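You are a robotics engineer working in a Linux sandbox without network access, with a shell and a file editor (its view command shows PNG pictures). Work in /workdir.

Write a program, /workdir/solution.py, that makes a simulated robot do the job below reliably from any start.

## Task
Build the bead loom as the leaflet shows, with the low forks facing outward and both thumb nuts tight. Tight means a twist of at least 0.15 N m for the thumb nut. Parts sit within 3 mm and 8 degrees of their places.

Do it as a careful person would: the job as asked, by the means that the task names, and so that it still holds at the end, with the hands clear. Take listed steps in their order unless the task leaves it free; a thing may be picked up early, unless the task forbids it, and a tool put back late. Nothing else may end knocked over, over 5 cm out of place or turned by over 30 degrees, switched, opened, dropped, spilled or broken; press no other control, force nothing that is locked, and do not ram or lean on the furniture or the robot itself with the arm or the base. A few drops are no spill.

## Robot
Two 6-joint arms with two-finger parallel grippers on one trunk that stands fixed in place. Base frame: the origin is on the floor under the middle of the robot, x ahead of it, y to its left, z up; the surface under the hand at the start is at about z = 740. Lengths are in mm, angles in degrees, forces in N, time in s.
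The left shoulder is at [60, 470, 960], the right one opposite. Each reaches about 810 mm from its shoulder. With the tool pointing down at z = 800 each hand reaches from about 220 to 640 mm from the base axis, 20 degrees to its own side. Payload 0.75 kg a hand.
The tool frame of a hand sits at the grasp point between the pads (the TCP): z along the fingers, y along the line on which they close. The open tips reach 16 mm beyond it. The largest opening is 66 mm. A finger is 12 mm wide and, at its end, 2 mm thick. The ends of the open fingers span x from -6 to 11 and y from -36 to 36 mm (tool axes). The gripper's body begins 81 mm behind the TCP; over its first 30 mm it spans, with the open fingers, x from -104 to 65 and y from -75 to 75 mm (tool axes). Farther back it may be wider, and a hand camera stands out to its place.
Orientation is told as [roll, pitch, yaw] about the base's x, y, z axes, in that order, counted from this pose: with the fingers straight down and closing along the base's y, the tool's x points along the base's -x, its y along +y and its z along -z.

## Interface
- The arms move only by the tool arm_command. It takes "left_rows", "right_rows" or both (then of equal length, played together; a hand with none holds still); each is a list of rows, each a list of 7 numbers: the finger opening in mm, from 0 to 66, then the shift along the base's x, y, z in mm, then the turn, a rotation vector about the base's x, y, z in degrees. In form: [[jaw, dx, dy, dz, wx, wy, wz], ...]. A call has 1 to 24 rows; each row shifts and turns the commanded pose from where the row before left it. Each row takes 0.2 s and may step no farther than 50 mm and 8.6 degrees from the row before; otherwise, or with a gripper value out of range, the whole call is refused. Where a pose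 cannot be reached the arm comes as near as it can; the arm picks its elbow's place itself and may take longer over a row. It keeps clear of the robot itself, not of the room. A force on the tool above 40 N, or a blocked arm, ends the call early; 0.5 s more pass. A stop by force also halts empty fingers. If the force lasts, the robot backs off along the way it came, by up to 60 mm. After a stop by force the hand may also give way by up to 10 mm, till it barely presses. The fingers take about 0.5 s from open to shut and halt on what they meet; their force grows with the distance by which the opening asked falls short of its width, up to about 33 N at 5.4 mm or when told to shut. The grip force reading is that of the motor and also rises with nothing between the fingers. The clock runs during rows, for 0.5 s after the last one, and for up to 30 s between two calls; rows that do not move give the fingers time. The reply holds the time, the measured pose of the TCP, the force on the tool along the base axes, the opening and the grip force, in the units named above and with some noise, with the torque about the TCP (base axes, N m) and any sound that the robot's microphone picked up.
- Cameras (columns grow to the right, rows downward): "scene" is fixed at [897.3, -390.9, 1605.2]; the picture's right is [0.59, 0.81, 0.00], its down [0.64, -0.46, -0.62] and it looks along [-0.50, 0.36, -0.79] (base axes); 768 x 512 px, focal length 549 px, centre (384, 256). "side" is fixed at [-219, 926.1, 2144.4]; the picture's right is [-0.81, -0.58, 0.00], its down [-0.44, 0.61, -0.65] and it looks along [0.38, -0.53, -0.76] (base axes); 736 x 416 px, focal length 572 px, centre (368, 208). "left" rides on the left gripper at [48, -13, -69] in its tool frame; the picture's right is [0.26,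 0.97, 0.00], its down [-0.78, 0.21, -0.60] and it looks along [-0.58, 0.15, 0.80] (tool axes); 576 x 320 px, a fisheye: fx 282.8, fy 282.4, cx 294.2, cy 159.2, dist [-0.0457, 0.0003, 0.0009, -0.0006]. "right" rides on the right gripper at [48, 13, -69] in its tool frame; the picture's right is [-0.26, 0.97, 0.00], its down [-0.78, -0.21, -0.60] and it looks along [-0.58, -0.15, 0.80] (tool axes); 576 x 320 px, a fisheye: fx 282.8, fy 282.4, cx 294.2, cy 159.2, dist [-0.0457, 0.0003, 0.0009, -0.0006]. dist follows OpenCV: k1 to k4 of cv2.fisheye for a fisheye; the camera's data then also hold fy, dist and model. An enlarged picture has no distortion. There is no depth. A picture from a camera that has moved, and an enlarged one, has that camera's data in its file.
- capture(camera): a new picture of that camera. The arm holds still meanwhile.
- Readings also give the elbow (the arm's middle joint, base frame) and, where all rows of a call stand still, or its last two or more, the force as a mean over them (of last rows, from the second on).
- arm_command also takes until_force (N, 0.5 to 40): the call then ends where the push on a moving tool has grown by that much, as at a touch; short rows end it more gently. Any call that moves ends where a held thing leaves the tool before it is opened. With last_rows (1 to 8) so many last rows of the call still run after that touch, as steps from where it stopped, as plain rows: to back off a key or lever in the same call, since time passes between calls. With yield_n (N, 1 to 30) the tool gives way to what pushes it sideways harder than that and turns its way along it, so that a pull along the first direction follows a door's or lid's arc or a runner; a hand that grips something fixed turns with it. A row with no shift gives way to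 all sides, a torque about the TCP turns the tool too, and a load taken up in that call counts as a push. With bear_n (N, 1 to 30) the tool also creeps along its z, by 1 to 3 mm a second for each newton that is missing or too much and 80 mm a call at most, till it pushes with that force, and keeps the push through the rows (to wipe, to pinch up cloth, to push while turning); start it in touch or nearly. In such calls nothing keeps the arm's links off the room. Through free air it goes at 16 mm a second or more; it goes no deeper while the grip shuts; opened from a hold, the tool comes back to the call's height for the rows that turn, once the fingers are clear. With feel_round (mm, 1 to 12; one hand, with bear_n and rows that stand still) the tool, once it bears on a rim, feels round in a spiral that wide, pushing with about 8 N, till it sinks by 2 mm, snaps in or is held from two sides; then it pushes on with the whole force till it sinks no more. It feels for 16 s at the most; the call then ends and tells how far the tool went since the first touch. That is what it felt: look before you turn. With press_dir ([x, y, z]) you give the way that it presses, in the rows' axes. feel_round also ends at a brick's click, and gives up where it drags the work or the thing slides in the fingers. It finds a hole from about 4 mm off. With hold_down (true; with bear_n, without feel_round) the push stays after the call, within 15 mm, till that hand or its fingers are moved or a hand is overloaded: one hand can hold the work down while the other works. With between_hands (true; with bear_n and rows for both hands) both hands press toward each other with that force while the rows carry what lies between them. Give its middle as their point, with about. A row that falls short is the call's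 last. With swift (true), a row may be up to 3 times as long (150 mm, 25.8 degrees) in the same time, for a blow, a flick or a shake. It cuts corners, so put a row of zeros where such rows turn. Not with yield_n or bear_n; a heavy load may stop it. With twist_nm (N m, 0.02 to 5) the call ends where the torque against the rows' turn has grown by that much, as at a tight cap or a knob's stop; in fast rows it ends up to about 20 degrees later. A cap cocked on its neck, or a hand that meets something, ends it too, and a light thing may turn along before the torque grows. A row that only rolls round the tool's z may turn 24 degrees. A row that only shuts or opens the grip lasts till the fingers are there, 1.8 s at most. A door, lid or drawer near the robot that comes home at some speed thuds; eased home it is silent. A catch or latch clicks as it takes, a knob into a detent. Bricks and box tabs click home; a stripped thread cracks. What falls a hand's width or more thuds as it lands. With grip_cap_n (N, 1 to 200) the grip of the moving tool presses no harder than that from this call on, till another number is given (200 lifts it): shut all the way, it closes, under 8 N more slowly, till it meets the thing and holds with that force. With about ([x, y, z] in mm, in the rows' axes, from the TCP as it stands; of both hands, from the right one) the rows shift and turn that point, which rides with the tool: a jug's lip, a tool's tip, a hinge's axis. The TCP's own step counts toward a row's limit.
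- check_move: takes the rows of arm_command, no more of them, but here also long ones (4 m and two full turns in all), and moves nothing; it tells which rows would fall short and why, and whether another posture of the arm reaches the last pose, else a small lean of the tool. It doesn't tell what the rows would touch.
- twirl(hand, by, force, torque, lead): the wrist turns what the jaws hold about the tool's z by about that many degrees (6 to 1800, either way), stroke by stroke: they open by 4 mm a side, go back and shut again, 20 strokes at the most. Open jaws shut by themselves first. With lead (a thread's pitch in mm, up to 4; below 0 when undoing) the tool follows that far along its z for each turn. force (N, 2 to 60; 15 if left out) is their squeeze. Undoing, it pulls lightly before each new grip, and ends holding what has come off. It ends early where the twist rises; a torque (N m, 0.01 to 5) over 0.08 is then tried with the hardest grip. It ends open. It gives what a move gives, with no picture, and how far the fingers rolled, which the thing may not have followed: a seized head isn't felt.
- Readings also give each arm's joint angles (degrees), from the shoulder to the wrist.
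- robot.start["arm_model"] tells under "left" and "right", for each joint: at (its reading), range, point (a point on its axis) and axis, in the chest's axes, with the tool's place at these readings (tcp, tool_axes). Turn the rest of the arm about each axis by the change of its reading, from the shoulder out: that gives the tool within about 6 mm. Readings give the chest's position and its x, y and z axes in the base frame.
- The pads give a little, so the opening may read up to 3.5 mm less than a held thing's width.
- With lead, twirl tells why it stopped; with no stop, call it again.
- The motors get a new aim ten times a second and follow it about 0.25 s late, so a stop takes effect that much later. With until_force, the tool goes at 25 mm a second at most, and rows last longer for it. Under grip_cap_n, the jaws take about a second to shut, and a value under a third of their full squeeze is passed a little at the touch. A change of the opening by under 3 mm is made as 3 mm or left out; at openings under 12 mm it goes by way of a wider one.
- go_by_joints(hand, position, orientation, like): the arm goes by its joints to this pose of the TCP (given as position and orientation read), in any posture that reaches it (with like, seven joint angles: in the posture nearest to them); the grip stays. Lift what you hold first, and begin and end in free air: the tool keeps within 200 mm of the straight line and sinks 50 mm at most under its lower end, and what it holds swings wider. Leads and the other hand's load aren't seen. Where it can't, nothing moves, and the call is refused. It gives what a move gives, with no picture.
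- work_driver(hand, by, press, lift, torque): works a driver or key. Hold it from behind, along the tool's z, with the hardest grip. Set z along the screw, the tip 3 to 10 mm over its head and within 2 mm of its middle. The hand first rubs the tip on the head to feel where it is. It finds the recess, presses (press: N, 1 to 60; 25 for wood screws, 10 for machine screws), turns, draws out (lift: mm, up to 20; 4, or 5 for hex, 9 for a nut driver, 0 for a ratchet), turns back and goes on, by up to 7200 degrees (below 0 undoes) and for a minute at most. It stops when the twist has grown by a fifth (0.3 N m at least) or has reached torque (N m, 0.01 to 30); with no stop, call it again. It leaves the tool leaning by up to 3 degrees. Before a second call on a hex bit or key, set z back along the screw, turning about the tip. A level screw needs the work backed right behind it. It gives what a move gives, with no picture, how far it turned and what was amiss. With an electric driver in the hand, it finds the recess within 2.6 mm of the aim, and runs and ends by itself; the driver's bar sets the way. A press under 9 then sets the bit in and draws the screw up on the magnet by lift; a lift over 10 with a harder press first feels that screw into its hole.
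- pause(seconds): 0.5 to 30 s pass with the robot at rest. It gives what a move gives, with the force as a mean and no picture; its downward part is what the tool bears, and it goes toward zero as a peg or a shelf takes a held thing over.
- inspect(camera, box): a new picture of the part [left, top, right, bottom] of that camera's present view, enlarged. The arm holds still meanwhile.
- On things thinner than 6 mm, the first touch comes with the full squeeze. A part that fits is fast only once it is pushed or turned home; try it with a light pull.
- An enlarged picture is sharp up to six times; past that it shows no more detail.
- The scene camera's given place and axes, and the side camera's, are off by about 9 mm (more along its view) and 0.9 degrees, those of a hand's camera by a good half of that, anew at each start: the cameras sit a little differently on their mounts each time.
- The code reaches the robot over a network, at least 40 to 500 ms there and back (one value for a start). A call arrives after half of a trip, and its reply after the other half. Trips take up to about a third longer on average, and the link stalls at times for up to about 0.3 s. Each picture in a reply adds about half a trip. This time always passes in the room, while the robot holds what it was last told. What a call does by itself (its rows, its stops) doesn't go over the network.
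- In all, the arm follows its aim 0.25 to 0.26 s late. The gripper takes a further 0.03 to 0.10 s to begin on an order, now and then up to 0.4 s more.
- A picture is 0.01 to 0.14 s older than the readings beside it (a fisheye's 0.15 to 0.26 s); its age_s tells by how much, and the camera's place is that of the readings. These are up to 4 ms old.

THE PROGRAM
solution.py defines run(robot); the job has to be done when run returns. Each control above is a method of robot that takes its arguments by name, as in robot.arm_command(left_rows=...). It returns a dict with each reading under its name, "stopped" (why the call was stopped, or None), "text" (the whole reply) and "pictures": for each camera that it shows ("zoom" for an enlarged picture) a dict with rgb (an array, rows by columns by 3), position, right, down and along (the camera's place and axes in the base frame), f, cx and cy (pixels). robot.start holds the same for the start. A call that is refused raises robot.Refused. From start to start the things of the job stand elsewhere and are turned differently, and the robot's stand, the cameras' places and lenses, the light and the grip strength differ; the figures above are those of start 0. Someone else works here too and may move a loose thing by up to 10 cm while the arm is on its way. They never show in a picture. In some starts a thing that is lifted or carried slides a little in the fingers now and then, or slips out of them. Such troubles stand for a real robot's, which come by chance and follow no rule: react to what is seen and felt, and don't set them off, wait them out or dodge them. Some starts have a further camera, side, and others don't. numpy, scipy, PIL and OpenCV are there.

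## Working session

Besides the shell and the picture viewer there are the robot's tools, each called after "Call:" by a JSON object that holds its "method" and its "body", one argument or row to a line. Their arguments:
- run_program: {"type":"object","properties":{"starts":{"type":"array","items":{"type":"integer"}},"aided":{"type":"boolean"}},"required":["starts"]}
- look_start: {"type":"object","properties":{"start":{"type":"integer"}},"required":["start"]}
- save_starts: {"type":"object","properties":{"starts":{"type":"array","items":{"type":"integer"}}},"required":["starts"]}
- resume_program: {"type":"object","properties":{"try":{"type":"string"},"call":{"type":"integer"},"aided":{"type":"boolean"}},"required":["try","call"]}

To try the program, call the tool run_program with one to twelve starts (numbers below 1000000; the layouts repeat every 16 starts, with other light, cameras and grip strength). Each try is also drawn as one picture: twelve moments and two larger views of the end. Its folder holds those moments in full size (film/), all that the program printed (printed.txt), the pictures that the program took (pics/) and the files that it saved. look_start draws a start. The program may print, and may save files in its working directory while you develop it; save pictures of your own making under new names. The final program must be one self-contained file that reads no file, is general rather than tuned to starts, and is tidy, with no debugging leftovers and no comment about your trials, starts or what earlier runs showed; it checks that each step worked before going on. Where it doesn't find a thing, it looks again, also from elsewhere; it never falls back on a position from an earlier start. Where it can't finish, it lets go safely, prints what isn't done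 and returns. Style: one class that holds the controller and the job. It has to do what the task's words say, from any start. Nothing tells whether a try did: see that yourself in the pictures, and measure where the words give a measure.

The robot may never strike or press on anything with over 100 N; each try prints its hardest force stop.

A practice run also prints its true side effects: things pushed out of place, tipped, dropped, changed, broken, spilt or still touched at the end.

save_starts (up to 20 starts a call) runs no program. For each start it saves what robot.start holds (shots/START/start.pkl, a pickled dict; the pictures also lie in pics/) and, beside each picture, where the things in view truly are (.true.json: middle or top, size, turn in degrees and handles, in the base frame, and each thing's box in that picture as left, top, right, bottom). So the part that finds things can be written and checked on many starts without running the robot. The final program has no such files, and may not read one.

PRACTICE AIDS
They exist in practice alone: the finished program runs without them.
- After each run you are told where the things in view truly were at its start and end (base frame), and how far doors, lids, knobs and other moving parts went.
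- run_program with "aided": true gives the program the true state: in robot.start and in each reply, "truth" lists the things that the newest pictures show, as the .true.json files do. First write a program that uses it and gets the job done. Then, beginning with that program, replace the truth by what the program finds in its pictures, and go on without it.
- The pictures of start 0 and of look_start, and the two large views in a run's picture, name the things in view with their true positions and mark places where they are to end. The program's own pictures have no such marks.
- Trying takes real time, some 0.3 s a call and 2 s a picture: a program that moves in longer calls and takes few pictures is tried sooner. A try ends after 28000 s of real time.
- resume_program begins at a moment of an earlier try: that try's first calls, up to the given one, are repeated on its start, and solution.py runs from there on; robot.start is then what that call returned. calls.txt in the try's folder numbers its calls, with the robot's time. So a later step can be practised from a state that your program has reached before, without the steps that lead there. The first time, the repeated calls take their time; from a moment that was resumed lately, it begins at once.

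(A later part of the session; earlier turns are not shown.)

```bash
cd /workdir; cat src/i_find* src/j_job*
```

```text
    # ----------------------------------------------------------------------- finding things

    def peek(self, point, spin=0, lean=10, arms=None, height=140):
        """A view of a place on the table from the hand that gets there best."""
        obstacles, options = self.obstacles(), []
        for arm, slant, turn in itertools.product(arms or self.arms, range(-30, 61, 10), (0, 90, -90, 180)):
            axes = about_z(heading(point - arm.shoulder)) @ about_y(-slant) @ about_z(spin + turn) @ TOOL_DOWN
            pose = frame(np.r_[point[:2], TABLE + 15] + axes[:, 2] / axes[2, 2] * (height - 15), axes)
            cost = strain(arm, pose) + ((slant - lean) / 25) ** 2 + abs(turn) / 45 + 4 * bool(arm.held)
            if cost < np.inf:
                options.append((cost + max(30 - self.clearance(arm, pose, 66, obstacles), 0) ** 2 / 20, arm, pose))
        if not options:
            return None
        _, arm, pose = min(options, key=lambda option: option[0])
        arm.jaw = arm.jaw if arm.held else 66.0
        self.travel(arm, pose, 1)
        return self.look(arm)

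    def overview(self):
        """Enlarged views of the whole table from the fixed cameras, with the arms out of the way."""
        if not self.far_views:
            for arm in self.arms:
                self.park(arm)
            views = [self.look_from(camera, np.array(list(itertools.product((230, 730), (y - 210, y + 210), (TABLE, TABLE + 40)))))
                     for camera in self.cameras for y in (0, 340, -340)]
            self.far_views = [view for view in views if view]
            for view in self.far_views if self.base.rest is not None else []:
                self.observe(view, self.base, self.base.kind.sure, strict=True)
        return self.far_views

    def ground(self, thing, centre, radius, step):
        """A grid of places round a centre, on the table or on the flat top on which a part would come to lie there."""
        x, y = np.meshgrid(*[np.arange(max(middle - radius, low), min(middle + radius, high), step)
                             for middle, (low, high) in zip(centre, WORK_AREA)])
        places = np.c_[x.ravel(), y.ravel(), np.full(x.size, TABLE)]
        for other in self.known():
            pose = self.pose(other)
            for box in other.kind.shape.bulks if other.sort in ("base", "block", "cradle", "spool") and pose[2, 2] > 0.99 else []:
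                beside = distances(carry(inverse(pose), places) * (1, 1, 0) + UP * box[2], box[None])
                if thing.kind.grips:
                    places[beside < 0, 2] = np.maximum(places[beside < 0, 2], pose[2, 3] + box[2] + box[5])
                else:
                    places = places[beside > 40]
        return places

    def match(self, view, thing, centre, radius, tumbled=False):
        """The best fits to a view of a lost thing round a centre, at rest on a flat top or else leaning on something."""
        shape, blockers = self.family(thing)[1], self.blockers(view, [])
        step, view.pose = float(np.clip(shape.radius / 9, 4, 12)), self.viewpoint(view, self.mean)
        places, eye = self.ground(thing, centre, radius, step), view.pose[:3, 3]
        places = places[inside(view, project(view, places), 8)]
        if thing.kind.grips:
            twins = [solid for other in self.known() if other.sort == thing.sort
                     for solid in placed(other.kind.shape.solids, self.pose(other))]
            middles = places + UP * 10
            places = places[~(hidden(middles, eye, blockers) | hidden(middles + unit(middles - eye) * 90, eye, twins))]
        if not len(places):
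            return []
        turn = 0.9 * step / shape.radius / RADIAN
        leeway = spread(6, 6, 9, 9, 9, 9) if tumbled else spread(step, step, 0.3, 0.2, 0.2, turn)
        stances = tumbles(thing.kind) if tumbled else [
            flat(0, 0, 0, yaw) @ rest for rest in thing.kind.rests[:1 if thing.last is None else None]
            for yaw in yaws(thing.kind, rest, turn)]
        starts = proposals(view, shape, np.array(stances), places, step, 10 + min(len(stances) // 10, 50))
        rough = sorted((refine(view, shape, pose, pose, leeway, blockers, 6.0) for pose in starts), key=proof)
        fits, parts = [], [(pose, sort) for pose, sort in self.obstacles() if sort.grips]
        for guess in rough[-4:]:
            fit = self.sight(view, shape, lambda mean: guess.pose, blockers, leeway)
            fit.leeway, fit.middle = leeway, carry(fit.pose, shape.middle)
            fit.rest = fit.pose if tumbled else nudged(guess.start, twist_between(guess.start, fit.pose) * (1, 1, 0, 0, 0, 1))
            if least_distance(fit.middle[None], parts) > 0 and thing.colour in (None, thread_colour(view, fit.pose)):
                fits.append(fit)
        return fits

    def hints(self, thing):
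        """Places that are worth a close look for a lost thing, each with the radius to search."""
        if thing.last is not None:
            yield carry(thing.last, thing.kind.shape.middle), 130
        fits = [fit for view in self.overview() for fit in self.match(view, thing, (0, 0), 1000) if proof(fit) > thing.kind.sure]
        middles = np.array([fit.middle for fit in fits])
        backing = [sum(proof(other) - thing.kind.sure for other in fits if length(other.middle - fit.middle) < 12) for fit in fits]
        for index in distinct(middles, np.add(backing, [proof(fit) for fit in fits]), 40, 4) if fits else []:
            yield middles[index], 55
        for x, y in itertools.product((340, 580), (0, 200, -200, 400, -400)):
            yield np.array([x, y, TABLE]), 170

    def find(self, thing):
        """Searches for a thing until a close view shows it beyond doubt."""
        for centre, radius in self.hints(thing):
            view = self.peek(centre, height=140 if thing.kind.grips else 190)
            if view and self.recognise(view, thing, centre, radius):
                return
        raise Setback(f"the {thing.name} is not found")

    def recognise(self, view, thing, centre, radius):
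        """Takes the thing into the belief if the view shows it: where it last was, or elsewhere round the centre."""
        for other in self.known():
            if not other.kind.grips and length(self.pose(other)[:3, 3] - centre) < 260:
                self.observe(view, other, other.kind.sure, strict=True)
        parent, least = thing.parent, thing.kind.sure + BEYOND_DOUBT
        if thing.last is not None and length(thing.last[:2, 3] - centre[:2]) < radius:
            leeway = thing.leeway if parent else STANDING
            self.put(thing, inverse(self.pose(parent)) @ thing.last if parent else thing.last, leeway, parent)
            if self.observe(view, thing, least):
                return True
        for tumbled in (False, True) if thing.kind.grips and thing.last is not None else (False,):
            thing.rest = None
            fits = self.match(view, thing, centre, radius, tumbled)
            fit = max(fits, key=lambda fit: proof(fit) + 0.03 * fit.pose[2, 2], default=None)
            if fit and proof(fit) > least:
                parent = self.base if thing.kind.grips and gaps(self.stand(), fit.middle[None])[0] < 0 else None
                self.put(thing, inverse(self.pose(parent)) @ fit.rest if parent else fit.rest, fit.leeway * 4, parent)
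                if self.observe(view, thing) and (thing.last is None or self.seen_again(thing)):
                    return True
        thing.rest = None
        return False

    def seen_again(self, thing):
        """Tells whether a view from the other side bears out where the thing is believed."""
        view = self.peek(carry(self.pose(thing), thing.kind.shape.middle), 150, 20)
        return not view or self.observe(view, thing, thing.kind.sure + BEYOND_DOUBT / 2)

    def calibrate(self, arm):
        """Learns the arm's errors by looking at the base from several sides."""
        centre = self.pose(self.base)[:3, 3] + (-20, -60 * arm.side, 0)
        seen = 0
        for spin, lean, height in ((0, 30, 170), (80, 10, 150), (-80, 20, 150), (170, 30, 150), (40, 20, 170), (-40, 30, 170)):
            view = self.peek(centre, spin, lean, [arm], height)
            seen += bool(view) and self.observe(view, self.base)
            arm.calibrated = seen >= 3 and arm.gauged
            if arm.calibrated:
                return
        raise Setback(f"the {arm.name} camera does not show the base and the fingers clearly", self.base)

    def survey(self):
        """Finds whatever is lost, the base first, and with the first survey the free depth of the table."""
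        for thing in self.things:
            if thing.rest is None:
                self.find(thing)
            for arm in self.arms:
                if not arm.calibrated:
                    self.calibrate(arm)
                    for view in self.far_views:
                        self.observe(view, self.base, self.base.kind.sure)
        if self.front is None:
            spans = np.concatenate([carry(self.pose(thing), thing.kind.shape.edges[:, :3])[:, 0] for thing in self.things])
            self.front, self.back = min(300.0, spans.min() - 5), max(self.back, spans.max() + 20)

    # ----------------------------------------------------------------------- the job

    def candidates(self, seat):
        return [thing for thing in self.things if (thing.sort, thing.colour) == (seat.sort, seat.colour) and not thing.done]

    def sits_in(self, thing, seat, above=0.0):
        """Whether the thing is in its seat, or at most so far above it."""
        off = inverse(self.pose(self.base) @ seat.pose) @ self.pose(thing)
        shift = off[:3, 3] - UP * np.clip(off[2, 3], 0, above)
        cosine = {None: min(off[0, 0], off[2, 2]), 1: abs(off[1, 1]), 2: off[2, 2]}[thing.kind.axis]
        return length(shift) < 2.8 and cosine > math.cos(7 * RADIAN)

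    def fill(self, seat):
        """Brings a part to the seat, by as many moves as it takes."""
        for _ in range(6):
            for thing in self.candidates(seat):
                threaded = thing.sort == "nut" and self.sits_in(thing, seat, seat.depth - 2)
                if threaded:
                    self.run_down(thing)
                    if not self.sits_in(thing, seat, 1.5):
                        raise Setback("the thumb nut is tight above its spool", thing)
                if threaded or self.sits_in(thing, seat):
                    seat.thing, thing.done = thing, True
                    self.put(thing, seat.pose, SOCKETED, self.base)
                    return
            self.carry_out(self.next_move(self.candidates(seat), seat))
        raise Setback(f"the {self.candidates(seat)[0].name} does not get to its place", *self.candidates(seat))

    def difficulty(self, seat):
        """How hard a seat is to reach; one with a part already at it comes before all others."""
        if any(self.sits_in(thing, seat, seat.depth) for thing in self.candidates(seat)):
            return np.inf
        sort, place = self.kinds[seat.sort], self.pose(self.base) @ seat.pose
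        return min(99, *[grip_costs(arm, [place], sort.grips, sort.turns).min() for arm in self.arms])

    def assemble(self):
        """Follows the leaflet; within a step the hardest seat goes first, while the others leave it room."""
        for step in self.steps:
            while any(not seat.thing for seat in step):
                self.fill(max((seat for seat in step if not seat.thing), key=self.difficulty))

    def check(self):
        """Looks whether every part still sits in its seat."""
        self.far_views = []
        views = list(self.overview())
        for seat in (seat for step in self.steps for seat in step):
            thing = seat.thing
            if not any(self.observe(view, thing, thing.kind.sure + BEYOND_DOUBT) for view in views[::-1]):
                view = self.peek(carry(self.pose(thing), thing.kind.shape.middle), height=170)
                if view:
                    self.expect(view, thing)
                    views.append(view)
            if not self.sits_in(thing, seat):
                raise Setback(f"the {thing.name} has left its place", thing)

    # ----------------------------------------------------------------------- setbacks

    def lose(self, thing):
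        """Gives up the belief of where a thing is, but for a hint where to look first."""
        if thing.rest is not None and (not thing.parent or thing.parent.rest is not None):
            thing.last = self.pose(thing)
        if thing.holder:
            thing.holder.held, thing.holder = None, None
        thing.rest, thing.done = None, False
        for seat in (seat for step in self.steps for seat in step if seat.thing is thing):
            seat.thing = None

    def draw_back(self, arm):
        """Takes a hand that is near the work straight up, after opening it unless it holds something."""
        if arm.adrift:
            self.take_aim(arm)
        height = TABLE + (190 if arm.held else 150) - self.tool(arm)[2, 3]
        if height > 10:
            if not arm.held:
                self.ease(arm)
                self.set_jaw(arm, arm.opening + 15 if arm.opening > 4 else arm.jaw)
            self.rise(arm, height)

    def set_down(self, arm):
        """Puts what the hand holds on a free spot, feeling for the top, as it may lie otherwise than believed."""
        thing = arm.held
        moves = (self.route(thing, self.free_berths(thing, rests)) for rests in (thing.kind.rests[:1], thing.kind.rests))
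        move = next((move for move in moves if move.cost < np.inf), None)
        if move:
            goal = self.berth(move.parent, move.pose).place @ move.grip.pose
            self.travel(arm, shifted(goal, UP * 45))
        else:
            goal = shifted(self.tool(arm), UP * (TABLE + 16 - self.tool(arm)[2, 3]))
        self.steer(arm, shifted(goal, UP * 25))
        self.lower(arm, shifted(goal, -UP * 2), np.zeros(3), 0)
        self.unload(arm)
        self.set_jaw(arm, arm.opening + 15)
        self.lose(thing)
        self.draw_back(arm)

    def recover(self):
        """Gives up what the last setback left in doubt, and takes the hands away from the work."""
        for thing in reversed(self.doubted):
            self.lose(thing)
        self.far_views, self.doubted = [], ()
        self.loosen(self.base.slot, spread(1.5, 1.5, 0.01, 0.01, 0.01, 0.5))
        for arm in self.arms:
            self.draw_back(arm)

    def empty_hands(self):
        for arm in self.arms:
            if arm.held:
                self.set_down(arm)

    def retire(self):
        self.empty_hands()
        for arm in self.arms:
            self.park(arm)

    def undone(self):
        return ([f"{seat.colour or ''} {seat.sort} not in its place".strip() for step in self.steps for seat in step if not seat.thing]
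                + [f"thumb nut tight by only {nut.twist:.2f} N m" for nut in self.nuts if nut.done and nut.twist < TIGHT])

    def attempt(self, steps, tries):
        """Goes through the steps, from the first again after each setback; tells whether it got to the end."""
        for _ in range(tries):
            try:
                self.recover()
                for step in steps:
                    step()
                return True
            except Setback as setback:
                self.doubted = setback.things
                self.report(f"Setback: {setback}.")
            except self.robot.Refused as refusal:
                self.report(f"Refused: {refusal}")
                for arm in self.arms:
                    arm.adrift = True
        return False

    def build(self):
        steps = [self.survey, self.empty_hands, self.survey, self.bring_base_near, self.assemble, self.check]
        checked = self.attempt(steps, MOST_SETBACKS)
        self.attempt([self.retire], 3)
        undone = self.undone() or ([] if checked else ["the last check"])
        self.report("Not done: " + "; ".join(undone) if undone else "The loom is built.")

    @staticmethod
    def report(text):
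        print(text)


def run(robot):
    LoomBuilder(robot).build()
```

```bash
cd /workdir; sed -n 296,378p src/f_class.py; cat devrun.py sol_dev.py sol_drop.py
```

```text
        axes = pose[:3, :3] @ TOOL_DOWN
        angles = [heading(axes[2, :0:-1]), -math.asin(axes[2, 0]) / RADIAN, heading(axes[:2, 0])]
        try:
            self.note(self.robot.go_by_joints(hand=arm.name, position=pose[:3, 3].tolist(), orientation=angles, like=arm.joints))
            arm.adrift = False
        except self.robot.Refused:
            arm.aim = arm.q

    def aim_for(self, arm, q, start):
        """The aim under which the joints, coming from start, stop at q in spite of friction and sag."""
        way = q - start
        share = np.clip(abs(way) / 0.08, 0, 1) ** 2
        return q + share * (arm.centre + np.sign(way) * JOINT_PLAY) + (1 - share) * (arm.aim - arm.q)

    def steer(self, arm, *poses, rest=0):
        """A short move through free air, by way of these poses."""
        stops = [arm.q] + [self.readings_for(arm, within_reach(arm, pose)) for pose in poses]
        self.nudge(arm, [self.aim_for(arm, q, before) for before, q in zip(stops, stops[1:])], rest, keep=0.0)
        arm.free = None

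    def nudge(self, arm, aims, rest=0, keep=1.0):
        """Plays aims that have to run to their end, with whatever is held still in the fingers."""
        whole = self.play(arm, aims, rest, keep)
        if arm.held and not arm.jaw and abs(arm.opening - arm.width) > 4:
            raise Setback(f"the {arm.held.name} has left the fingers", arm.held)
        if not whole:
            raise Setback("the arm was stopped")

    def set_jaw(self, arm, opening):
        arm.jaw = float(np.clip(opening, 0, 66))
        self.nudge(arm, [], 2)

    def clearance(self, arm, pose, opening, obstacles, load=None):
        """The least distance from the hand, and its load, to the obstacles, the table, the trunk and the leaflet.

        The fingertips count as a little higher than they are: they may just touch what lies under them."""
        hand = hand_points(round(opening), arm.side)
        points = carry(pose, hand) + UP * 2 * (hand[:, 2:] > 10)
        points = points if load is None else np.vstack([points, carry(pose, load)])
        heights = points[:, 2] - TABLE
        behind = (self.back + 0.35 * heights - points[:, 0])[heights < 330]
        near = least_distance(points[heights < 135], obstacles)
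        return min(behind.min(initial=40), trunk_distance(points), heights.min(), near)

    def obstacles(self, spared=()):
        return [(self.pose(thing), thing.kind) for thing in self.known(spared) if not thing.holder]

    def travel(self, arm, pose, rest=0):
        """Goes up, across and down to a pose, as low as the things on the table allow."""
        for other in self.arms:
            if other is not arm:
                self.park(other)
        self.fly(arm, pose)
        self.steer(arm, pose, rest=rest)

    def fly(self, arm, pose):
        if arm.adrift:
            self.take_aim(arm)
        obstacles, start = self.obstacles(), self.tool(arm)
        load = carry(self.own_pose(arm.held), arm.held.kind.shape.edges[::6, :3]) if arm.held else None
        opening = arm.opening if arm.held else max(arm.jaw, arm.opening)
        for height in np.arange(min(start[2, 3], pose[2, 3]), TABLE + 330, 20):
            ends = [self.readings_for(arm, within_reach(arm, shifted(end, UP * max(height - end[2, 3], 0))))
                    for end in (start, pose)]
            count = int(abs(ends[1] - ends[0]) @ (0.5, 0.4, 0.3, 0.2, 0.2, 0.1)) + 3
            if all(self.clearance(arm, self.tool(arm, q), opening, obstacles, load) > 22 for q in np.linspace(*ends, count)):
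                break
        last = self.readings_for(arm, within_reach(arm, shifted(pose, UP * min(max(height - pose[2, 3], 0), 15))))
        stops = [arm.q, ends[0], ends[1], last]
        aims = [self.aim_for(arm, q, before) for before, q in zip(stops, stops[1:]) if abs(q - before).max() > 0.3]
        if aims:
            self.nudge(arm, aims, keep=0.0)

    def park(self, arm):
        """Swings an arm outward, where it hides nothing from the fixed cameras."""
        home = flat(*arm.shoulder, -55 * arm.side) @ frame((210, 0, 15), TOOL_DOWN)
        if length(self.tool(arm)[:3, 3] - home[:3, 3]) > 40:
            self.fly(arm, home)

    def point_slopes(self, arm, point):
        """Shift of a point of the tool, and turn of the tool, per degree of each joint."""
        slopes = jacobian(arm, arm.q)
        slopes[:3] += np.cross(slopes[3:].T * RADIAN, self.tool(arm)[:3, :3] @ point).T
from dev import *
import traceback,os
class Spy:
    """Wraps the robot: counts calls and pictures, keeps odd reply lines."""
    def __init__(s,robot,pr): s.robot=robot; s.start=robot.start; s.Refused=robot.Refused; s.pr=pr; s.calls=0; s.npic=0; s.last=robot.start; s.truth=robot.start.get('truth'); s.hist=[]
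    def __getattr__(s,name):
        f=getattr(s.robot,name)
        def call(**kw):
            r=f(**kw); s.calls+=1
            if name in('inspect','capture'): s.npic+=1; s.pic=list(r['pictures'].values())[0]
            if 'left_position' in r: s.last=r
            if r.get('truth'): s.truth=r['truth']
            ex=[l for l in r['text'].split('\n') if l and not l.startswith(('left_','right_','chest','t:','truth','stops so far')) and 'joints allow' not in l]
            if name not in('inspect','capture') and (ex or r.get('stopped')): s.pr('  !!',name,r.get('stopped'),ex)
            return r
        return call
class Dev(LoomBuilder):
    verbose=1
    def __init__(s,robot):
        s.f=open('log.txt','w'); s.spy=Spy(robot,s.pr); s.nfit=0; s.moves=[]; os.makedirs('fits',exist_ok=True); s.label=''
        super().__init__(s.spy)
    def pr(s,*a): print(f'[{s.spy.calls}]',*a,file=s.f,flush=True)
    def observe(s,view,thing,*a,**k):
        s.label=thing.name+('(held)' if thing.holder else ''); r=super().observe(view,thing,*a,**k); s.label=''; return r
    def look(s,arm):
        v=super().look(arm); v.n=s.spy.npic; v.pic=s.spy.pic; return v
    def look_from(s,cam,box):
        v=super().look_from(cam,box)
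        if v: v.n=s.spy.npic; v.pic=s.spy.pic
        return v
    def match(s,view,thing,centre,radius,tumbled=False):
        s.quiet=True; t=time.time(); fits=super().match(view,thing,centre,radius,tumbled); s.quiet=False; fits=sorted(fits,key=lambda f:-proof(f))
        s.pr(f'  match {thing.name} pic{view.n} {"close" if view.arm else "far"}{" tumbled"*tumbled} {time.time()-t:.0f}s',*[f'{proof(f):.2f}@{f.middle[0]:.0f},{f.middle[1]:.0f},{f.middle[2]-TABLE:.0f}/{heading(f.pose[:2,0]):.0f}/t{angle_between(f.pose[:3,2],UP):.0f}' for f in fits])
        return fits
    def recognise(s,view,thing,centre,radius):
        s.dump(f'rec_{view.n}',view=view,thing=thing,centre=centre,radius=radius); r=super().recognise(view,thing,centre,radius); s.pr('RECOG',thing.name,r,centre.round(),radius); return r
    def dump(s,name,**more):
        d={k:v for k,v in s.__dict__.items() if k not in('robot','spy','f','moves')}; vs=[*s.far_views,*[v for v in more.values() if hasattr(v,'spreads')]]
        keep=[(v.image,v.spreads) for v in vs]
        for v in vs: v.image,v.spreads=None,[]
        for k in s.kinds.values(): k.shape.outlines={}
        pickle.dump((d,more),open(name+'.pkl','wb'))
        for v,(a,b) in zip(vs,keep): v.image,v.spreads=a,b
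    def sight(s,view,shape,where,blockers,*a):
        f=super().sight(view,shape,where,blockers,*a)
        if not hasattr(view,'n'): view.n=s.spy.npic; view.pic=s.spy.pic
        if getattr(s,'quiet',0): return f
        s.nfit+=1
        s.pr(f'  fit{s.nfit} pic{view.n} {s.label} score {f.score:.2f} proof {proof(f):.2f} n {f.count} sur {f.surprise:.1f}',f.twist.round(1))
        cv2.imwrite(f'fits/{s.nfit:03d}.jpg',draw(view,[(shape,f.pose,blockers)],text=f'{s.nfit} {s.label} {f.score:.2f}'),[cv2.IMWRITE_JPEG_QUALITY,92])
        pickle.dump(dict(n=view.n,pic={k:v for k,v in view.pic.items() if k!='rgb'},pose=view.pose,shape=Record(**dict(vars(shape),outlines={})),expected=where(s.mean),doubt=f.doubt,bl=blockers,fit=f.pose,score=f.score,label=s.label),open(f'fits/{s.nfit:03d}.pkl','wb'))
        return f
    def play(s,arm,aims,*a,**k):
        r=super().play(arm,aims,*a,**k); L=s.spy.last
        s.moves.append(dict(call=s.spy.calls,h=arm.name,aim=arm.aim,q=arm.q,centre=arm.centre,T=s.tool(arm),F=L[arm.name+'_force'],M=L[arm.name+'_moment'],w=arm.opening)); return r
    def settle(s,arm,goal,point,height,tol):
        c=s.spy.calls
        try: super().settle(arm,goal,point,height,tol)
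        finally: s.pr('  settle',round(height,1),np.round(s.miss(arm,goal,point),2),'rot',twist_between(goal,s.tool(arm))[3:].round(1),s.spy.calls-c,'calls')
    def lower(s,arm,goal,point,mouth):
        c=s.spy.calls; r=super().lower(arm,goal,point,mouth); s.pr('  lower',np.round(s.miss(arm,goal,point),2),'F',arm.force,s.spy.calls-c,'calls'); return r
    def stir(s,arm,goal,point,radius):
        super().stir(arm,goal,point,radius); s.pr('  STIR',radius,np.round(s.miss(arm,goal,point),2))
    def carry_out(s,m):
        checkpoint(s); s.pr('MOVE',m.thing.name,s.pose(m.thing)[:3,3].round(),m.arm.name,'lean',m.grip.lean,'w',m.grip.width,'cost',round(m.cost,1),'to','seat' if m.seat else 'base' if m.parent else 'table',m.pose[:3,3].round()); return super().carry_out(m)
    def pull(s,p):
        checkpoint(s); s.pr('PULL',p.arm.name,p.handle,s.stand().round(1),'->',p.track[-1].round(1)); r=super().pull(p); s.pr('  pulled',s.stand().round(1)); return r
    def sits_in(s,thing,seat,above=0.):
        r=super().sits_in(thing,seat,above); off=inverse(s.pose(s.base)@seat.pose)@s.pose(thing)
        if length(off[:3,3])<15 and not above: s.pr('  sits',thing.name,r,off[:3,3].round(1),'tilt',round(angle_between(off[:3,thing.kind.axis or 2]*np.sign(off[1,1] if thing.kind.axis==1 else 1),np.eye(3)[thing.kind.axis or 2]),1))
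        return r
    def recover(s):
        s.dump(f'sb_{s.spy.calls}'); return super().recover()
    def stroke(s,arm,nut,angle,**k):
        r=super().stroke(arm,nut,angle,**k); s.pr('  stroke',angle,r,'q6',round(arm.q[5]),'M',round(arm.twist,2),'w',arm.opening,'g',s.spy.last[arm.name+'_grip_force'],'off',carry(inverse(s.tool(arm)),s.pose(nut)[:3,3]).round(1),'z',round(s.pose(nut)[2,3]-TABLE,1)); return r
    def tighten(s,arm,nut):
        r=super().tighten(arm,nut); s.pr('  tighten',np.array(r).T.round(2).tolist()); return r
    def survey(s):
        super().survey()
        if not hasattr(s,'compared'):
            from lay import layout
            s.compared=1; s.compare(layout(int(os.getcwd().split('start')[-1])%16))
    def report(s,t): s.pr('REPORT',t); print(t)
    def snap(s,P,rad,tag,cams=None):
        for cam in s.cameras:
            if cams and cam.name not in cams: continue
            p=cam.picture; v=Record(pose=nudged(camera_pose(p),s.mean[cam.slot]),f=p['f'],centre=np.array([p['cx'],p['cy']]))
            u=project(v,np.array(P,float)); h=p['f']*rad/length(P-v.pose[:3,3]); H,W=p['rgb'].shape[:2]
            b=[max(0,u[0]-h*1.4),max(0,u[1]-h),min(W,u[0]+h*1.4),min(H,u[1]+h)]
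            if b[2]-b[0]>20 and b[3]-b[1]>20:
                im=s.spy.inspect(camera=cam.name,box=[int(x) for x in b])['pictures']['zoom']['rgb'][...,::-1].copy(); cv2.putText(im,f'{s.spy.calls} {tag}',(4,20),0,.7,(255,255,0),2); cv2.imwrite(f'snap_{s.spy.npic:03d}_{tag}.jpg',im)
    def from_truth(s):
        tr=s.spy.start['truth']; T=lambda n:[t for t in tr if n in t['name']]; D=spread(3,3,.05,.02,.02,1.5)
        def at(t): return flat(*t['centre'][:2],TABLE,t['yaw'])
        s.put(s.base,at(T('base')[0]),spread(1,1,.05,.02,.02,.5))
        u=T('upright'); c=np.mean([t['centre'] for t in u],0); s.put(s.block,flat(*c[:2],TABLE,u[0]['yaw'])@flat(-4,0,0),D)
        u=T('roller')+T('spring'); c=np.mean([t['centre'] for t in u],0); s.put(s.cradle,flat(*c[:2],TABLE,u[0]['yaw']),D)
        for c,th in s.spools.items(): s.put(th,at(T(c)[0]),D)
        for th,t in zip(s.nuts,T('nut')): s.put(th,at(t),D)
        s.put(s.cup,at(T('cup')[0]),D)
        near=[s.pose(t)[0,3]-t.kind.size for t in s.things if not t.parent and t.kind.grips]
        s.front=min(300,min(near)-5); s.back=max(650,max(carry(s.pose(t),t.kind.shape.edges[:,:3])[:,0].max() for t in s.things)+20)
    def compare(s,truth):
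        out=[]
        for t in s.things:
            key={'base':'base','block':'block','cradle':'cradle','spool':t.colour,'nut':'nut','cup':'cup','upright':'upright','roller':'roller','bar':'spring'}[t.sort]
            if not any(t is k for k in s.known()): out.append(t.sort+' LOST'); continue
            m=carry(s.pose(t),t.kind.shape.middle); tr=min((x for x in truth if key in x['name']),key=lambda x:length((m-x['centre'])[:2]),default=dict(centre=m,yaw=0))
            out.append(f"{t.sort[:3]} {length((m-tr['centre'])[:2]):.0f}"+(f"/{wrapped(heading(s.pose(t)[:2,0])-tr['yaw']):.0f}" if t.sort in('base','upright') else ''))
        s.pr('COMPARE',' '.join(out))
    def save(s):
        pickle.dump(dict(moves=s.moves,mean=s.mean),open('log.pkl','wb'))
        for a in s.arms: s.pr(a.name,'zeros',s.mean[a.zeros],'mount',s.mean[a.mount],'eye',s.mean[a.eye])
        for t in s.known(): s.pr(t.name,s.pose(t)[:3,3].round(1),rotation_vector(s.pose(t)[:3,:3]).round(1))
def guarded(d,f):
    try: f()
    except Exception: d.pr(traceback.format_exc())
    d.save()
def checkpoint(d):
    far,d.far_views=d.far_views,[]; d.dump(f'ck_{d.spy.calls}'); d.far_views=far
def load(run,name,robot=None,call=0):
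    st,more=pickle.load(open(glob.glob('/workdir/runs/'+(f'{run:03d}_*' if type(run) is int else '0'+run.replace('s','_start'))+f'/{name}.pkl')[0],'rb'))
    d=Dev.__new__(Dev); d.__dict__.update(st); d.kinds=kinds()
    for t in d.things: t.kind=d.kinds[t.sort]
    for v in [*d.far_views,*[v for v in more.values() if hasattr(v,'spreads')]]: v.image=view_of(v.pic).image
    d.f=open('log.txt','w') if robot else sys.stdout; d.robot=d.spy=Spy(robot or Record(start={},Refused=Exception),d.pr); d.spy.calls=call; d.moves=[]; os.makedirs('fits',exist_ok=True); return d,Record(**more)
def restore(robot,run,call): return load(run,f'ck_{call}',robot,call)[0]
import sys; sys.path.insert(0,'/workdir')
from devrun import *
def run(robot):
    d=Dev(robot)
    guarded(d,d.build)
import sys; sys.path.insert(0,'/workdir')
from devrun import *
class Drop(Dev):
    """lets go of some parts in mid-air"""
    def fly(s,arm,pose):
        if arm.held and s.plan.get(arm.held.sort,0)>0 and s.rng.random()<.6 and length(s.tool(arm)[:2,3]-pose[:2,3])>30:
            s.plan[arm.held.sort]-=1; u=s.rng.uniform(0,1); T=s.tool(arm); orig=s.nudge
            def nudge(arm,aims,*a,**k):
                del s.nudge; i=min(1,len(aims)-1); a0=aims[i-1] if i else arm.aim
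                s.play(arm,aims[:i]+[a0+u*(aims[i]-a0)]); s.pr('DROP',arm.held.name,s.pose(arm.held)[:3,3].round(),'u',round(u,2))
                arm.jaw=min(66.,arm.opening+9); s.play(arm,[],2); arm.jaw=0.; s.play(arm,[],2); orig(arm,[],1)
            s.nudge=nudge
        super().fly(arm,pose)
def run(robot):
    d=Drop(robot); n=int(os.getcwd().split('start')[-1]); d.rng=np.random.default_rng(n)
    d.plan=[dict(nut=1,upright=1,bar=1),dict(spool=1,nut=1,roller=1),dict(cup=1,upright=1,roller=1)][n%3]
    guarded(d,d.build)
```

```bash
cd /workdir; cat ls.sh; ./ls.sh 045 33 | cut -c1-170 | head -70; ls runs/045_start33 | head -50; ls runs/045_start33/pics | wc -l
```

```text
#!/bin/bash
# short summary of a run: ls.sh run [start]
for d in /workdir/runs/$(printf %03d $1)_start${2:-*}; do echo "== $(basename $d) calls $(tail -1 $d/log.txt | cut -d' ' -f1) moves $(grep -c MOVE $d/log.txt) pulls $(grep -c 'PULL' $d/log.txt) stirs $(grep -c STIR $d/log.txt)"; grep -h "REPORT\|Error\|sits.*False\|!!" $d/log.txt | grep -v "torque grew" | cut -c1-130 | head -14; grep -h tighten $d/log.txt | python3 -c "
import sys,numpy as np
print('   twists',[round(float(np.sort(a[0])[-3:].mean()-np.mean(a[1])),2) for l in sys.stdin for a in [eval(l.split('tighten')[1])]])"; done
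== 037_start33 calls  moves  pulls  stirs 
   twists []
calls.txt
ck_134.pkl
ck_166.pkl
ck_211.pkl
ck_236.pkl
ck_302.pkl
ck_308.pkl
ck_341.pkl
ck_347.pkl
ck_353.pkl
ck_359.pkl
ck_365.pkl
ck_371.pkl
ck_377.pkl
ck_383.pkl
ck_389.pkl
ck_395.pkl
ck_60.pkl
ck_97.pkl
film
film.png
fits
log.pkl
log.txt
pics
printed.txt
rec_14.pkl
rec_15.pkl
rec_16.pkl
rec_17.pkl
rec_18.pkl
rec_19.pkl
rec_20.pkl
rec_39.pkl
rec_45.pkl
rec_53.pkl
rec_55.pkl
rec_57.pkl
rec_66.pkl
rec_68.pkl
rec_69.pkl
rec_7.pkl
rec_71.pkl
rec_73.pkl
rec_75.pkl
rec_77.pkl
rec_79.pkl
rec_81.pkl
rec_83.pkl
rec_85.pkl
184tail: cannot open '/workdir/runs/037_start33/log.txt' for reading: No such file or directory
grep: /workdir/runs/037_start33/log.txt: No such file or directory
grep: /workdir/runs/037_start33/log.txt: No such file or directory
grep: /workdir/runs/037_start33/log.txt: No such file or directory
grep: /workdir/runs/037_start33/log.txt: No such file or directory
grep: /workdir/runs/037_start33/log.txt: No such file or directory
```

```bash
cd /workdir; grep -n "DROP\|RECOG\|REPORT\|MOVE\|match\|stroke\|held" runs/045_start33/log.txt | sed -n 18,75p | cut -c1-190
```

```text
44:[37]   match bar cradle pic2 far 9s 0.27@185,136,16/-179/t0 0.26@181,141,15/-3/t1 0.26@185,131,16/178/t0 0.24@194,172,17/1/t1
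45:[37]   match bar cradle pic3 far 10s 0.72@516,-288,17/-86/t0 0.57@519,-340,15/94/t0 0.56@514,-285,13/93/t1 0.56@513,-286,12/93/t1
46:[37]   match bar cradle pic4 far 8s 0.29@724,-118,20/18/t0 0.29@697,-129,15/20/t0 0.29@747,-110,12/-160/t0 0.25@705,-77,13/-67/t0
47:[37]   match bar cradle pic5 far 8s 0.28@692,484,17/-91/t1 0.26@692,450,16/-92/t0 0.25@693,406,15/-90/t0 0.23@371,237,15/-114/t0
48:[37]   match bar cradle pic6 far 4s 0.32@725,-120,16/-171/t0 0.31@704,-78,14/-69/t0 0.30@694,-128,17/18/t0 0.26@755,-385,16/17/t1
49:[41]   match bar cradle pic15 close 7s 0.67@520,-289,17/-86/t1 0.61@520,-289,17/93/t1 0.61@520,-289,17/93/t1 0.61@520,-289,17/93/t1
51:[41] RECOG bar cradle True [ 516. -288.  756.] 55
52:[41]   match teal spool pic1 far 3s 0.84@276,167,18/0/t0 0.84@276,167,18/-2/t0
53:[41]   match teal spool pic2 far 3s 0.82@276,167,18/0/t0 0.82@276,167,18/0/t0
54:[41]   match teal spool pic3 far 4s
55:[41]   match teal spool pic4 far 4s 0.84@276,168,18/-0/t0 0.84@276,168,18/0/t0
56:[41]   match teal spool pic5 far 3s 0.85@275,167,19/-0/t0 0.84@275,167,19/-5/t0
57:[41]   match teal spool pic6 far 2s
59:[45]   match teal spool pic16 close 2s 0.83@277,167,18/-0/t0 0.83@277,167,18/0/t0 0.83@277,167,18/-0/t0 0.83@277,167,18/0/t0
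61:[45] RECOG teal spool True [275. 167. 759.] 55
62:[45]   match red spool pic1 far 4s
63:[45]   match red spool pic2 far 3s
64:[45]   match red spool pic3 far 4s 0.83@308,-426,18/1/t0 0.82@308,-426,18/1/t0
65:[45]   match red spool pic4 far 4s
66:[45]   match red spool pic5 far 3s
67:[45]   match red spool pic6 far 2s 0.79@307,-425,18/0/t0
69:[49]   match red spool pic17 close 2s 0.77@311,-426,19/0/t0 0.77@311,-426,19/-0/t0
71:[49] RECOG red spool True [ 308. -426.  758.] 55
72:[49]   match thumb nut pic1 far 4s 0.75@306,-208,9/0/t0 0.74@307,-207,9/-0/t0 0.35@563,-193,15/-0/t0 0.24@546,-254,15/0/t0
73:[49]   match thumb nut pic2 far 3s 0.90@302,398,8/-1/t0 0.43@282,175,44/2/t0 0.38@282,175,44/-0/t0 0.35@294,175,9/0/t0
74:[49]   match thumb nut pic3 far 3s 0.77@306,-207,9/3/t0 0.77@306,-208,9/-1/t0 0.49@358,-394,8/-0/t0 0.48@359,-394,9/1/t0
75:[49]   match thumb nut pic4 far 3s 0.72@302,398,8/0/t0 0.71@301,396,10/0/t0 0.41@267,161,44/3/t0 0.37@704,134,9/-0/t0
76:[49]   match thumb nut pic5 far 2s 0.82@302,398,9/0/t0 0.82@301,396,10/1/t0 0.42@705,134,9/-0/t0 0.40@703,133,9/-0/t0
77:[49]   match thumb nut pic6 far 2s 0.36@381,-365,9/0/t0 0.32@304,-433,45/0/t0 0.32@374,-353,8/-0/t0
79:[53]   match thumb nut pic18 close 1s 0.80@303,398,8/0/t0 0.80@303,398,8/-0/t0 0.79@303,398,8/0/t0 0.19@361,404,8/-0/t0
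81:[53] RECOG thumb nut True [302. 398. 748.] 55
82:[53]   match thumb nut pic1 far 3s 0.74@306,-207,9/0/t0 0.73@307,-207,9/-0/t0 0.40@579,-359,30/0/t0 0.33@563,-192,15/0/t0
83:[53]   match thumb nut pic2 far 3s 0.41@283,175,44/0/t0 0.36@603,178,8/-0/t0 0.36@294,175,9/-0/t0
84:[53]   match thumb nut pic3 far 3s 0.78@306,-207,9/3/t0 0.77@306,-208,9/-3/t0 0.46@359,-394,8/-0/t0 0.45@349,-386,9/0/t0
85:[53]   match thumb nut pic4 far 3s 0.35@705,134,8/0/t0 0.31@270,160,44/-0/t0 0.30@268,148,8/0/t0
86:[53]   match thumb nut pic5 far 3s 0.45@705,134,8/-0/t0 0.34@268,148,9/0/t0 0.29@270,160,44/-0/t0
87:[53]   match thumb nut pic6 far 2s 0.36@382,-365,9/-0/t0 0.33@375,-352,8/-0/t0 0.33@373,-355,8/-0/t0
89:[57]   match thumb nut pic19 close 0s 0.90@306,-208,8/8/t0 0.89@306,-208,8/-8/t0 0.89@306,-208,8/2/t0 0.88@306,-208,8/-9/t0
91:[57] RECOG thumb nut True [ 306. -207.  749.] 55
92:[57]   match bead cup pic1 far 3s 0.51@561,122,35/-0/t0 0.45@295,182,15/-0/t0 0.38@555,-332,20/-0/t0
93:[57]   match bead cup pic2 far 3s 0.52@561,122,35/-0/t0 0.39@295,183,15/2/t0 0.32@278,162,50/0/t0 0.31@194,202,14/0/t0
94:[57]   match bead cup pic3 far 3s 0.80@369,-363,15/7/t0 0.34@555,-331,21/0/t0 0.33@333,-395,15/0/t0
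95:[57]   match bead cup pic4 far 4s 0.32@259,144,15/0/t0 0.31@681,144,14/-1/t0 0.30@689,1,15/0/t0 0.30@682,128,15/0/t0
96:[57]   match bead cup pic5 far 3s 0.33@264,143,14/11/t0 0.30@576,514,15/-0/t0 0.30@683,163,14/0/t0 0.27@416,445,32/1/t0
97:[57]   match bead cup pic6 far 3s 0.86@362,-367,19/1/t0 0.86@365,-366,16/0/t0 0.34@292,-434,15/-0/t0 0.30@679,-30,14/-0/t0
99:[60]   match bead cup pic20 close 2s 0.89@369,-365,14/0/t0 0.89@369,-365,14/0/t0 0.89@369,-365,14/-0/t0 0.89@369,-365,14/-0/t0
101:[60] RECOG bead cup True [ 362. -367.  759.] 55
112:[97] MOVE red spool [ 310. -426.  740.] right lean 9 w 33 cost 0.5 to seat [ -2. -62.  20.]
116:[112]   fit45 pic27 red spool(held) score 0.74 proof 0.74 n 120 sur 0.7 [0.2 0.3 0.3 0.8 0.6 0. ]
118:[114]   fit47 pic28 red spool(held) score 0.72 proof 0.72 n 120 sur 0.4 [ 0.3 -0.1  0.  -0.1 -0.5 -0. ]
124:[134] MOVE teal spool [277. 166. 740.] left lean 0 w 33 cost 3.3 to base [-10.  75.  20.]
128:[151]   fit52 pic31 teal spool(held) score 0.71 proof 0.71 n 155 sur 0.2 [-0.  -0.1  0.1 -0.3  0.3 -0. ]
130:[153]   fit54 pic32 teal spool(held) score 0.73 proof 0.73 n 155 sur 0.2 [-0.1  0.1  0.1  0.   0.1 -0. ]
135:[166] MOVE teal spool [301. -11. 760.] right lean 0 w 33 cost 0.1 to seat [-68. -62.  20.]
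140:[184]   fit60 pic35 teal spool(held) score 0.80 proof 0.80 n 134 sur 0.6 [-0.6 -0.6 -0.  -0.3  0.4  0. ]
142:[186]   fit62 pic36 teal spool(held) score 0.80 proof 0.80 n 136 sur 0.3 [ 0.1 -0.  -0.  -0.  -0.1  0. ]
148:[211] MOVE thumb nut [ 305. -208.  740.] right lean 0 w 24 cost 0.8 to seat [ -2. -62.  56.]
151:[223] DROP thumb nut [ 398. -101.  834.] u 0.57
```

```bash
cd /workdir; cat mont.py; ls runs/045_start33/pics | sed -n 70,100p | tr '\n' ' '; cat runs/045_start33/printed.txt | head -30 | cut -c1-200
```

```text
import sys, cv2, numpy as np
def mont(ims, cols, w=None):
    if w: ims=[cv2.resize(i,(w,int(i.shape[0]*w/i.shape[1])),interpolation=cv2.INTER_AREA if w<i.shape[1] else cv2.INTER_CUBIC) for i in ims]
    h=max(i.shape[0] for i in ims); ww=max(i.shape[1] for i in ims)
    rows=(len(ims)+cols-1)//cols
    out=np.zeros((rows*h,cols*ww,3),np.uint8)
    for k,i in enumerate(ims):
        out[(k//cols)*h:(k//cols)*h+i.shape[0],(k%cols)*ww:(k%cols)*ww+i.shape[1]]=i
    return out
if __name__=='__main__':
    out,cols,w=sys.argv[1],int(sys.argv[2]),int(sys.argv[3])
    ims=[]
    for f in sys.argv[4:]:
        im=cv2.imread(f)
        ims.append(im)
    cv2.imwrite(out,mont(ims,cols,w or None))
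175_zoom.png 177_zoom.json 177_zoom.png 190_zoom.json 190_zoom.png 197_zoom.json 197_zoom.png 210_zoom.json 210_zoom.png 212_zoom.json 212_zoom.png 238_zoom.json 238_zoom.png 241_zoom.json 241_zoom.png 261_zoom.json 261_zoom.png 265_zoom.json 265_zoom.png 268_zoom.json 268_zoom.png 282_zoom.json 282_zoom.png 284_zoom.json 284_zoom.png 308_zoom.json 308_zoom.png 315_zoom.json 315_zoom.png 322_zoom.json 322_zoom.png Setback: the thumb nut has left the fingers.
Setback: the thumb nut is not seen where it should be.
Setback: the thumb nut is not seen where it should be.
Setback: the thumb nut is not seen where it should be.
Setback: the thumb nut is not seen where it should be.
Setback: the thumb nut is not seen where it should be.
Setback: the thumb nut is not seen where it should be.
Setback: the thumb nut is not seen where it should be.
Setback: the thumb nut is not seen where it should be.
Setback: the thumb nut is not seen where it should be.
Setback: the thumb nut is not seen where it should be.
Setback: the thumb nut is not seen where it should be.
Setback: the thumb nut is not seen where it should be.
Setback: the thumb nut is not seen where it should be.
Not done: nut not in its place; nut not in its place; cup not in its place; upright not in its place; upright not in its place; upright not in its place; upright not in its place; roller not in its pl
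```

```bash
cd /workdir; sed -n 151,215p runs/045_start33/log.txt | cut -c1-170
```

```text
[223] DROP thumb nut [ 398. -101.  834.] u 0.57
[226] REPORT Setback: the thumb nut has left the fingers.
[233]   fit66 pic39 base score 0.85 proof 0.85 n 167 sur 0.7 [-0.  -0.4  0.  -0.   0.1 -0. ]
[233]   fit67 pic39 bar cradle score 0.71 proof 0.71 n 376 sur 1.6 [-0.4  0.9  0.1  0.2 -0.1  0.1]
[233]   fit68 pic39 thumb nut score 0.31 proof 0.31 n 65 sur 2.9 [-7.1  6.7  0.2 -0.  -0.   0.1]
[233]   match thumb nut pic39 close 1s 0.82@367,-97,29/3/t0 0.81@367,-95,25/180/t180 0.62@358,-147,32/-24/t90 0.61@357,-148,32/-38/t90
[233]   fit69 pic39 thumb nut score 0.83 proof 0.83 n 61 sur 0.7 [  0.   -0.1   0.3   0.1  -0.1 -15.9]
[236]   fit70 pic40 thumb nut score 0.83 proof 0.83 n 47 sur 1.1 [ 0.5 -0.7  0.4 -0.1 -0.1 -0.7]
[236] RECOG thumb nut True [ 398. -101.  843.] 130
[236] MOVE thumb nut [367. -97. 760.] right lean 0 w 24 cost 0.8 to seat [ -2. -62.  56.]
[239]   fit71 pic41 base score 0.89 proof 0.89 n 117 sur 1.1 [ 0.1  0.5 -0.2  0.1  0.   0.1]
[239]   fit72 pic41 thumb nut score 0.78 proof 0.78 n 54 sur 3.6 [-0.3  1.1 -0.5 -0.1 -0.2 -0.6]
[246]   settle 0 [ 0.92 -1.56] rot [ 0.1 -0.4 -0.2] 6 calls
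[252]   fit73 pic42 base score 0.91 proof 0.91 n 200 sur 2.0 [-1.1  0.2 -0.4 -0.1 -0.1  0.1]
[252]   fit74 pic42 thumb nut(held) score 0.56 proof 0.56 n 67 sur 2.6 [-0.3 -0.1 -3.4  0.2  0.4 -0. ]
[254]   fit75 pic43 base score 0.89 proof 0.89 n 191 sur 1.0 [-0.1  0.3  0.  -0.  -0.1 -0. ]
[254]   fit76 pic43 thumb nut(held) score 0.56 proof 0.55 n 65 sur 1.1 [-0.6  0.2 -1.1  0.4  0.4  0. ]
[258]   settle 6.8 [0.53 6.01] rot [0.  1.  0.1] 3 calls
[264]   lower [2.37 1.77] F [ 0.5 -0.1 13. ] 6 calls
[265]   stroke 90.0 True q6 -36 M 0.09 w 22.3 g 28.2 off [ 1.8  5.7 23.4] z 62.1
[266]   stroke 90.0 True q6 53 M 0.12 w 22.6 g 27.9 off [10.5 -0.1 22.1] z 62.1
[267]   stroke 90.0 True q6 143 M 0.21 w 22.3 g 28.5 off [  7.9 -10.7  21.3] z 62.1
[274]   settle 3 [1.45 2.29] rot [ 0.1 -0.5 -0.7] 5 calls
[277]   fit77 pic44 base score 0.91 proof 0.91 n 178 sur 0.5 [-0.1  0.3  0.2 -0.   0.   0. ]
[277]   fit78 pic44 thumb nut score 0.17 proof 0.17 n 79 sur 1.9 [ 0.4  0.1 -2.  -0.4  0.8  0. ]
[277] REPORT Setback: the thumb nut is not seen where it should be.
[284]   fit79 pic45 base score 0.86 proof 0.86 n 166 sur 0.7 [ 0.1  0.9  0.1  0.   0.1 -0. ]
[284]   fit80 pic45 thumb nut score 0.30 proof 0.29 n 55 sur 3.1 [-0.3 -0.6 -2.7  0.4 -0.5 -0. ]
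[284]   match thumb nut pic45 close 1s 0.43@404,-106,60/179/t180 0.43@436,-49,60/180/t180 0.41@430,-42,60/-180/t180 0.41@429,-43,64/-0/t0
[284]   match thumb nut pic45 close tumbled 1s 0.86@415,-60,97/-108/t176 0.81@415,-60,97/-173/t177 0.72@418,-58,93/-160/t152 0.71@417,-58,97/-164/t51
[284]   fit81 pic45 thumb nut score 0.96 proof 0.84 n 35 sur 3.0 [ -3.6  -2.7  -1.5  32.8 -43.4  -0.5]
[290]   fit82 pic46 thumb nut score 0.17 proof 0.17 n 58 sur 1.4 [-1.  -1.2  0.9 -5.7 -5.1  0.7]
[290] RECOG thumb nut False [435. -45. 811.] 130
[298]   fit83 pic47 base score 0.89 proof 0.89 n 297 sur 1.0 [-0.3 -0.1  0.2 -0.   0.1 -0. ]
[298]   fit84 pic48 base score 0.90 proof 0.90 n 197 sur 0.5 [ 0.   0.  -0.   0.   0.1 -0. ]
[298]   fit85 pic49 base score 0.90 proof 0.90 n 220 sur 0.5 [-0.1 -0.2 -0.1 -0.   0.  -0. ]
[298]   fit86 pic50 base score 0.58 proof 0.37 n 66 sur 0.4 [-0.   0.2 -0.4  0.  -0.  -0. ]
[298]   fit87 pic51 base score 0.80 proof 0.39 n 49 sur 0.4 [ 0.   0.3 -0.5  0.  -0.  -0. ]
[298]   fit88 pic52 base score 0.55 proof 0.33 n 62 sur 0.3 [-0.   0.1 -0.2  0.  -0.  -0. ]
[298]   match thumb nut pic47 far 2s 0.49@466,-73,12/-174/t90 0.48@567,-191,18/-136/t90 0.44@440,-32,67/77/t90 0.43@440,-31,67/76/t90
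[298]   match thumb nut pic48 far 1s 0.45@442,-42,60/180/t180 0.37@440,-32,67/69/t90 0.37@467,-73,12/-1/t90 0.30@494,348,12/152/t90
[298]   match thumb nut pic49 far 2s 0.63@466,-74,12/-25/t90 0.57@466,-74,12/-13/t90 0.51@567,-191,18/127/t90 0.46@435,-38,60/-176/t180
[298]   match thumb nut pic50 far 1s 0.31@717,-60,12/101/t90 0.23@726,-55,12/106/t90 0.18@745,-147,12/-101/t90 0.16@726,-161,11/99/t90
[298]   match thumb nut pic51 far 1s 0.32@397,398,30/113/t90 0.14@402,404,30/144/t90 0.03@566,501,12/-58/t90
[298]   match thumb nut pic52 far 1s 0.27@723,-157,12/164/t90 0.26@725,-156,11/-20/t90 0.20@716,-62,12/122/t90 0.17@717,-52,11/5/t90
[302]   fit89 pic53 base score 0.76 proof 0.61 n 80 sur 0.9 [ 0.  -0.2 -0.2 -0.1  0.1  0.1]
[302]   fit90 pic53 bar cradle score 0.69 proof 0.69 n 368 sur 2.9 [ 0.   0.5  0.6 -0.5 -0.1 -0. ]
[302]   fit91 pic53 thumb nut score 0.76 proof 0.76 n 75 sur 2.8 [-10.  -25.8  29.2   1.3  -1.2  -6.6]
[302] RECOG thumb nut True [466. -74. 752.] 55
[302] MOVE thumb nut [425. -71. 831.] right lean 0 w 24 cost 0.8 to seat [ -2. -62.  56.]
[305]   fit92 pic54 base score 0.87 proof 0.87 n 186 sur 0.8 [-0.1 -0.   0.2  0.   0.   0.1]
[305]   fit93 pic54 thumb nut score 0.11 proof 0.11 n 55 sur 0.7 [ 0.1 -0.2  0.2 -0.   0.1 -2.7]
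[305] REPORT Setback: the thumb nut is not seen where it should be.
[308]   fit94 pic55 base score 0.85 proof 0.85 n 180 sur 0.6 [ 0.2 -0.3 -0.2 -0.   0.1 -0.1]
[308]   fit95 pic55 bar cradle score 0.72 proof 0.72 n 325 sur 2.3 [-0.4  0.2  0.8 -0.3 -0.  -0.2]
[308]   fit96 pic55 thumb nut score 0.71 proof 0.71 n 68 sur 1.2 [-14.2   0.3   0.4  -0.3   1.1   0.1]
[308] RECOG thumb nut True [425. -71. 840.] 130
[308] MOVE thumb nut [411. -70. 832.] right lean 0 w 24 cost 0.8 to seat [ -2. -62.  56.]
[311]   fit97 pic56 base score 0.87 proof 0.87 n 192 sur 1.0 [ 0.1  0.5 -0.1  0.  -0.   0.1]
[311]   fit98 pic56 thumb nut score 0.18 proof 0.18 n 58 sur 1.8 [-0.1  0.6 -0.3  0.1 -0.4 -5.5]
[311] REPORT Setback: the thumb nut is not seen where it should be.
[314]   fit99 pic57 base score 0.85 proof 0.85 n 175 sur 0.6 [-0.2 -0.1 -0.2  0.   0.1 -0. ]
[314]   fit100 pic57 thumb nut score 0.49 proof 0.44 n 59 sur 1.5 [  7.3   9.8 -16.4  -7.9   3.5   3.6]
[314]   match thumb nut pic57 close 1s 0.69@358,-144,31/-14/t91 0.64@358,-144,31/-15/t89 0.46@430,-44,60/-180/t180 0.35@455,-203,19/179/t90
[314]   fit101 pic57 thumb nut score 0.74 proof 0.74 n 49 sur 3.0 [-0.  -0.  -0.5 -0.3 -1.2 -0.7]
```

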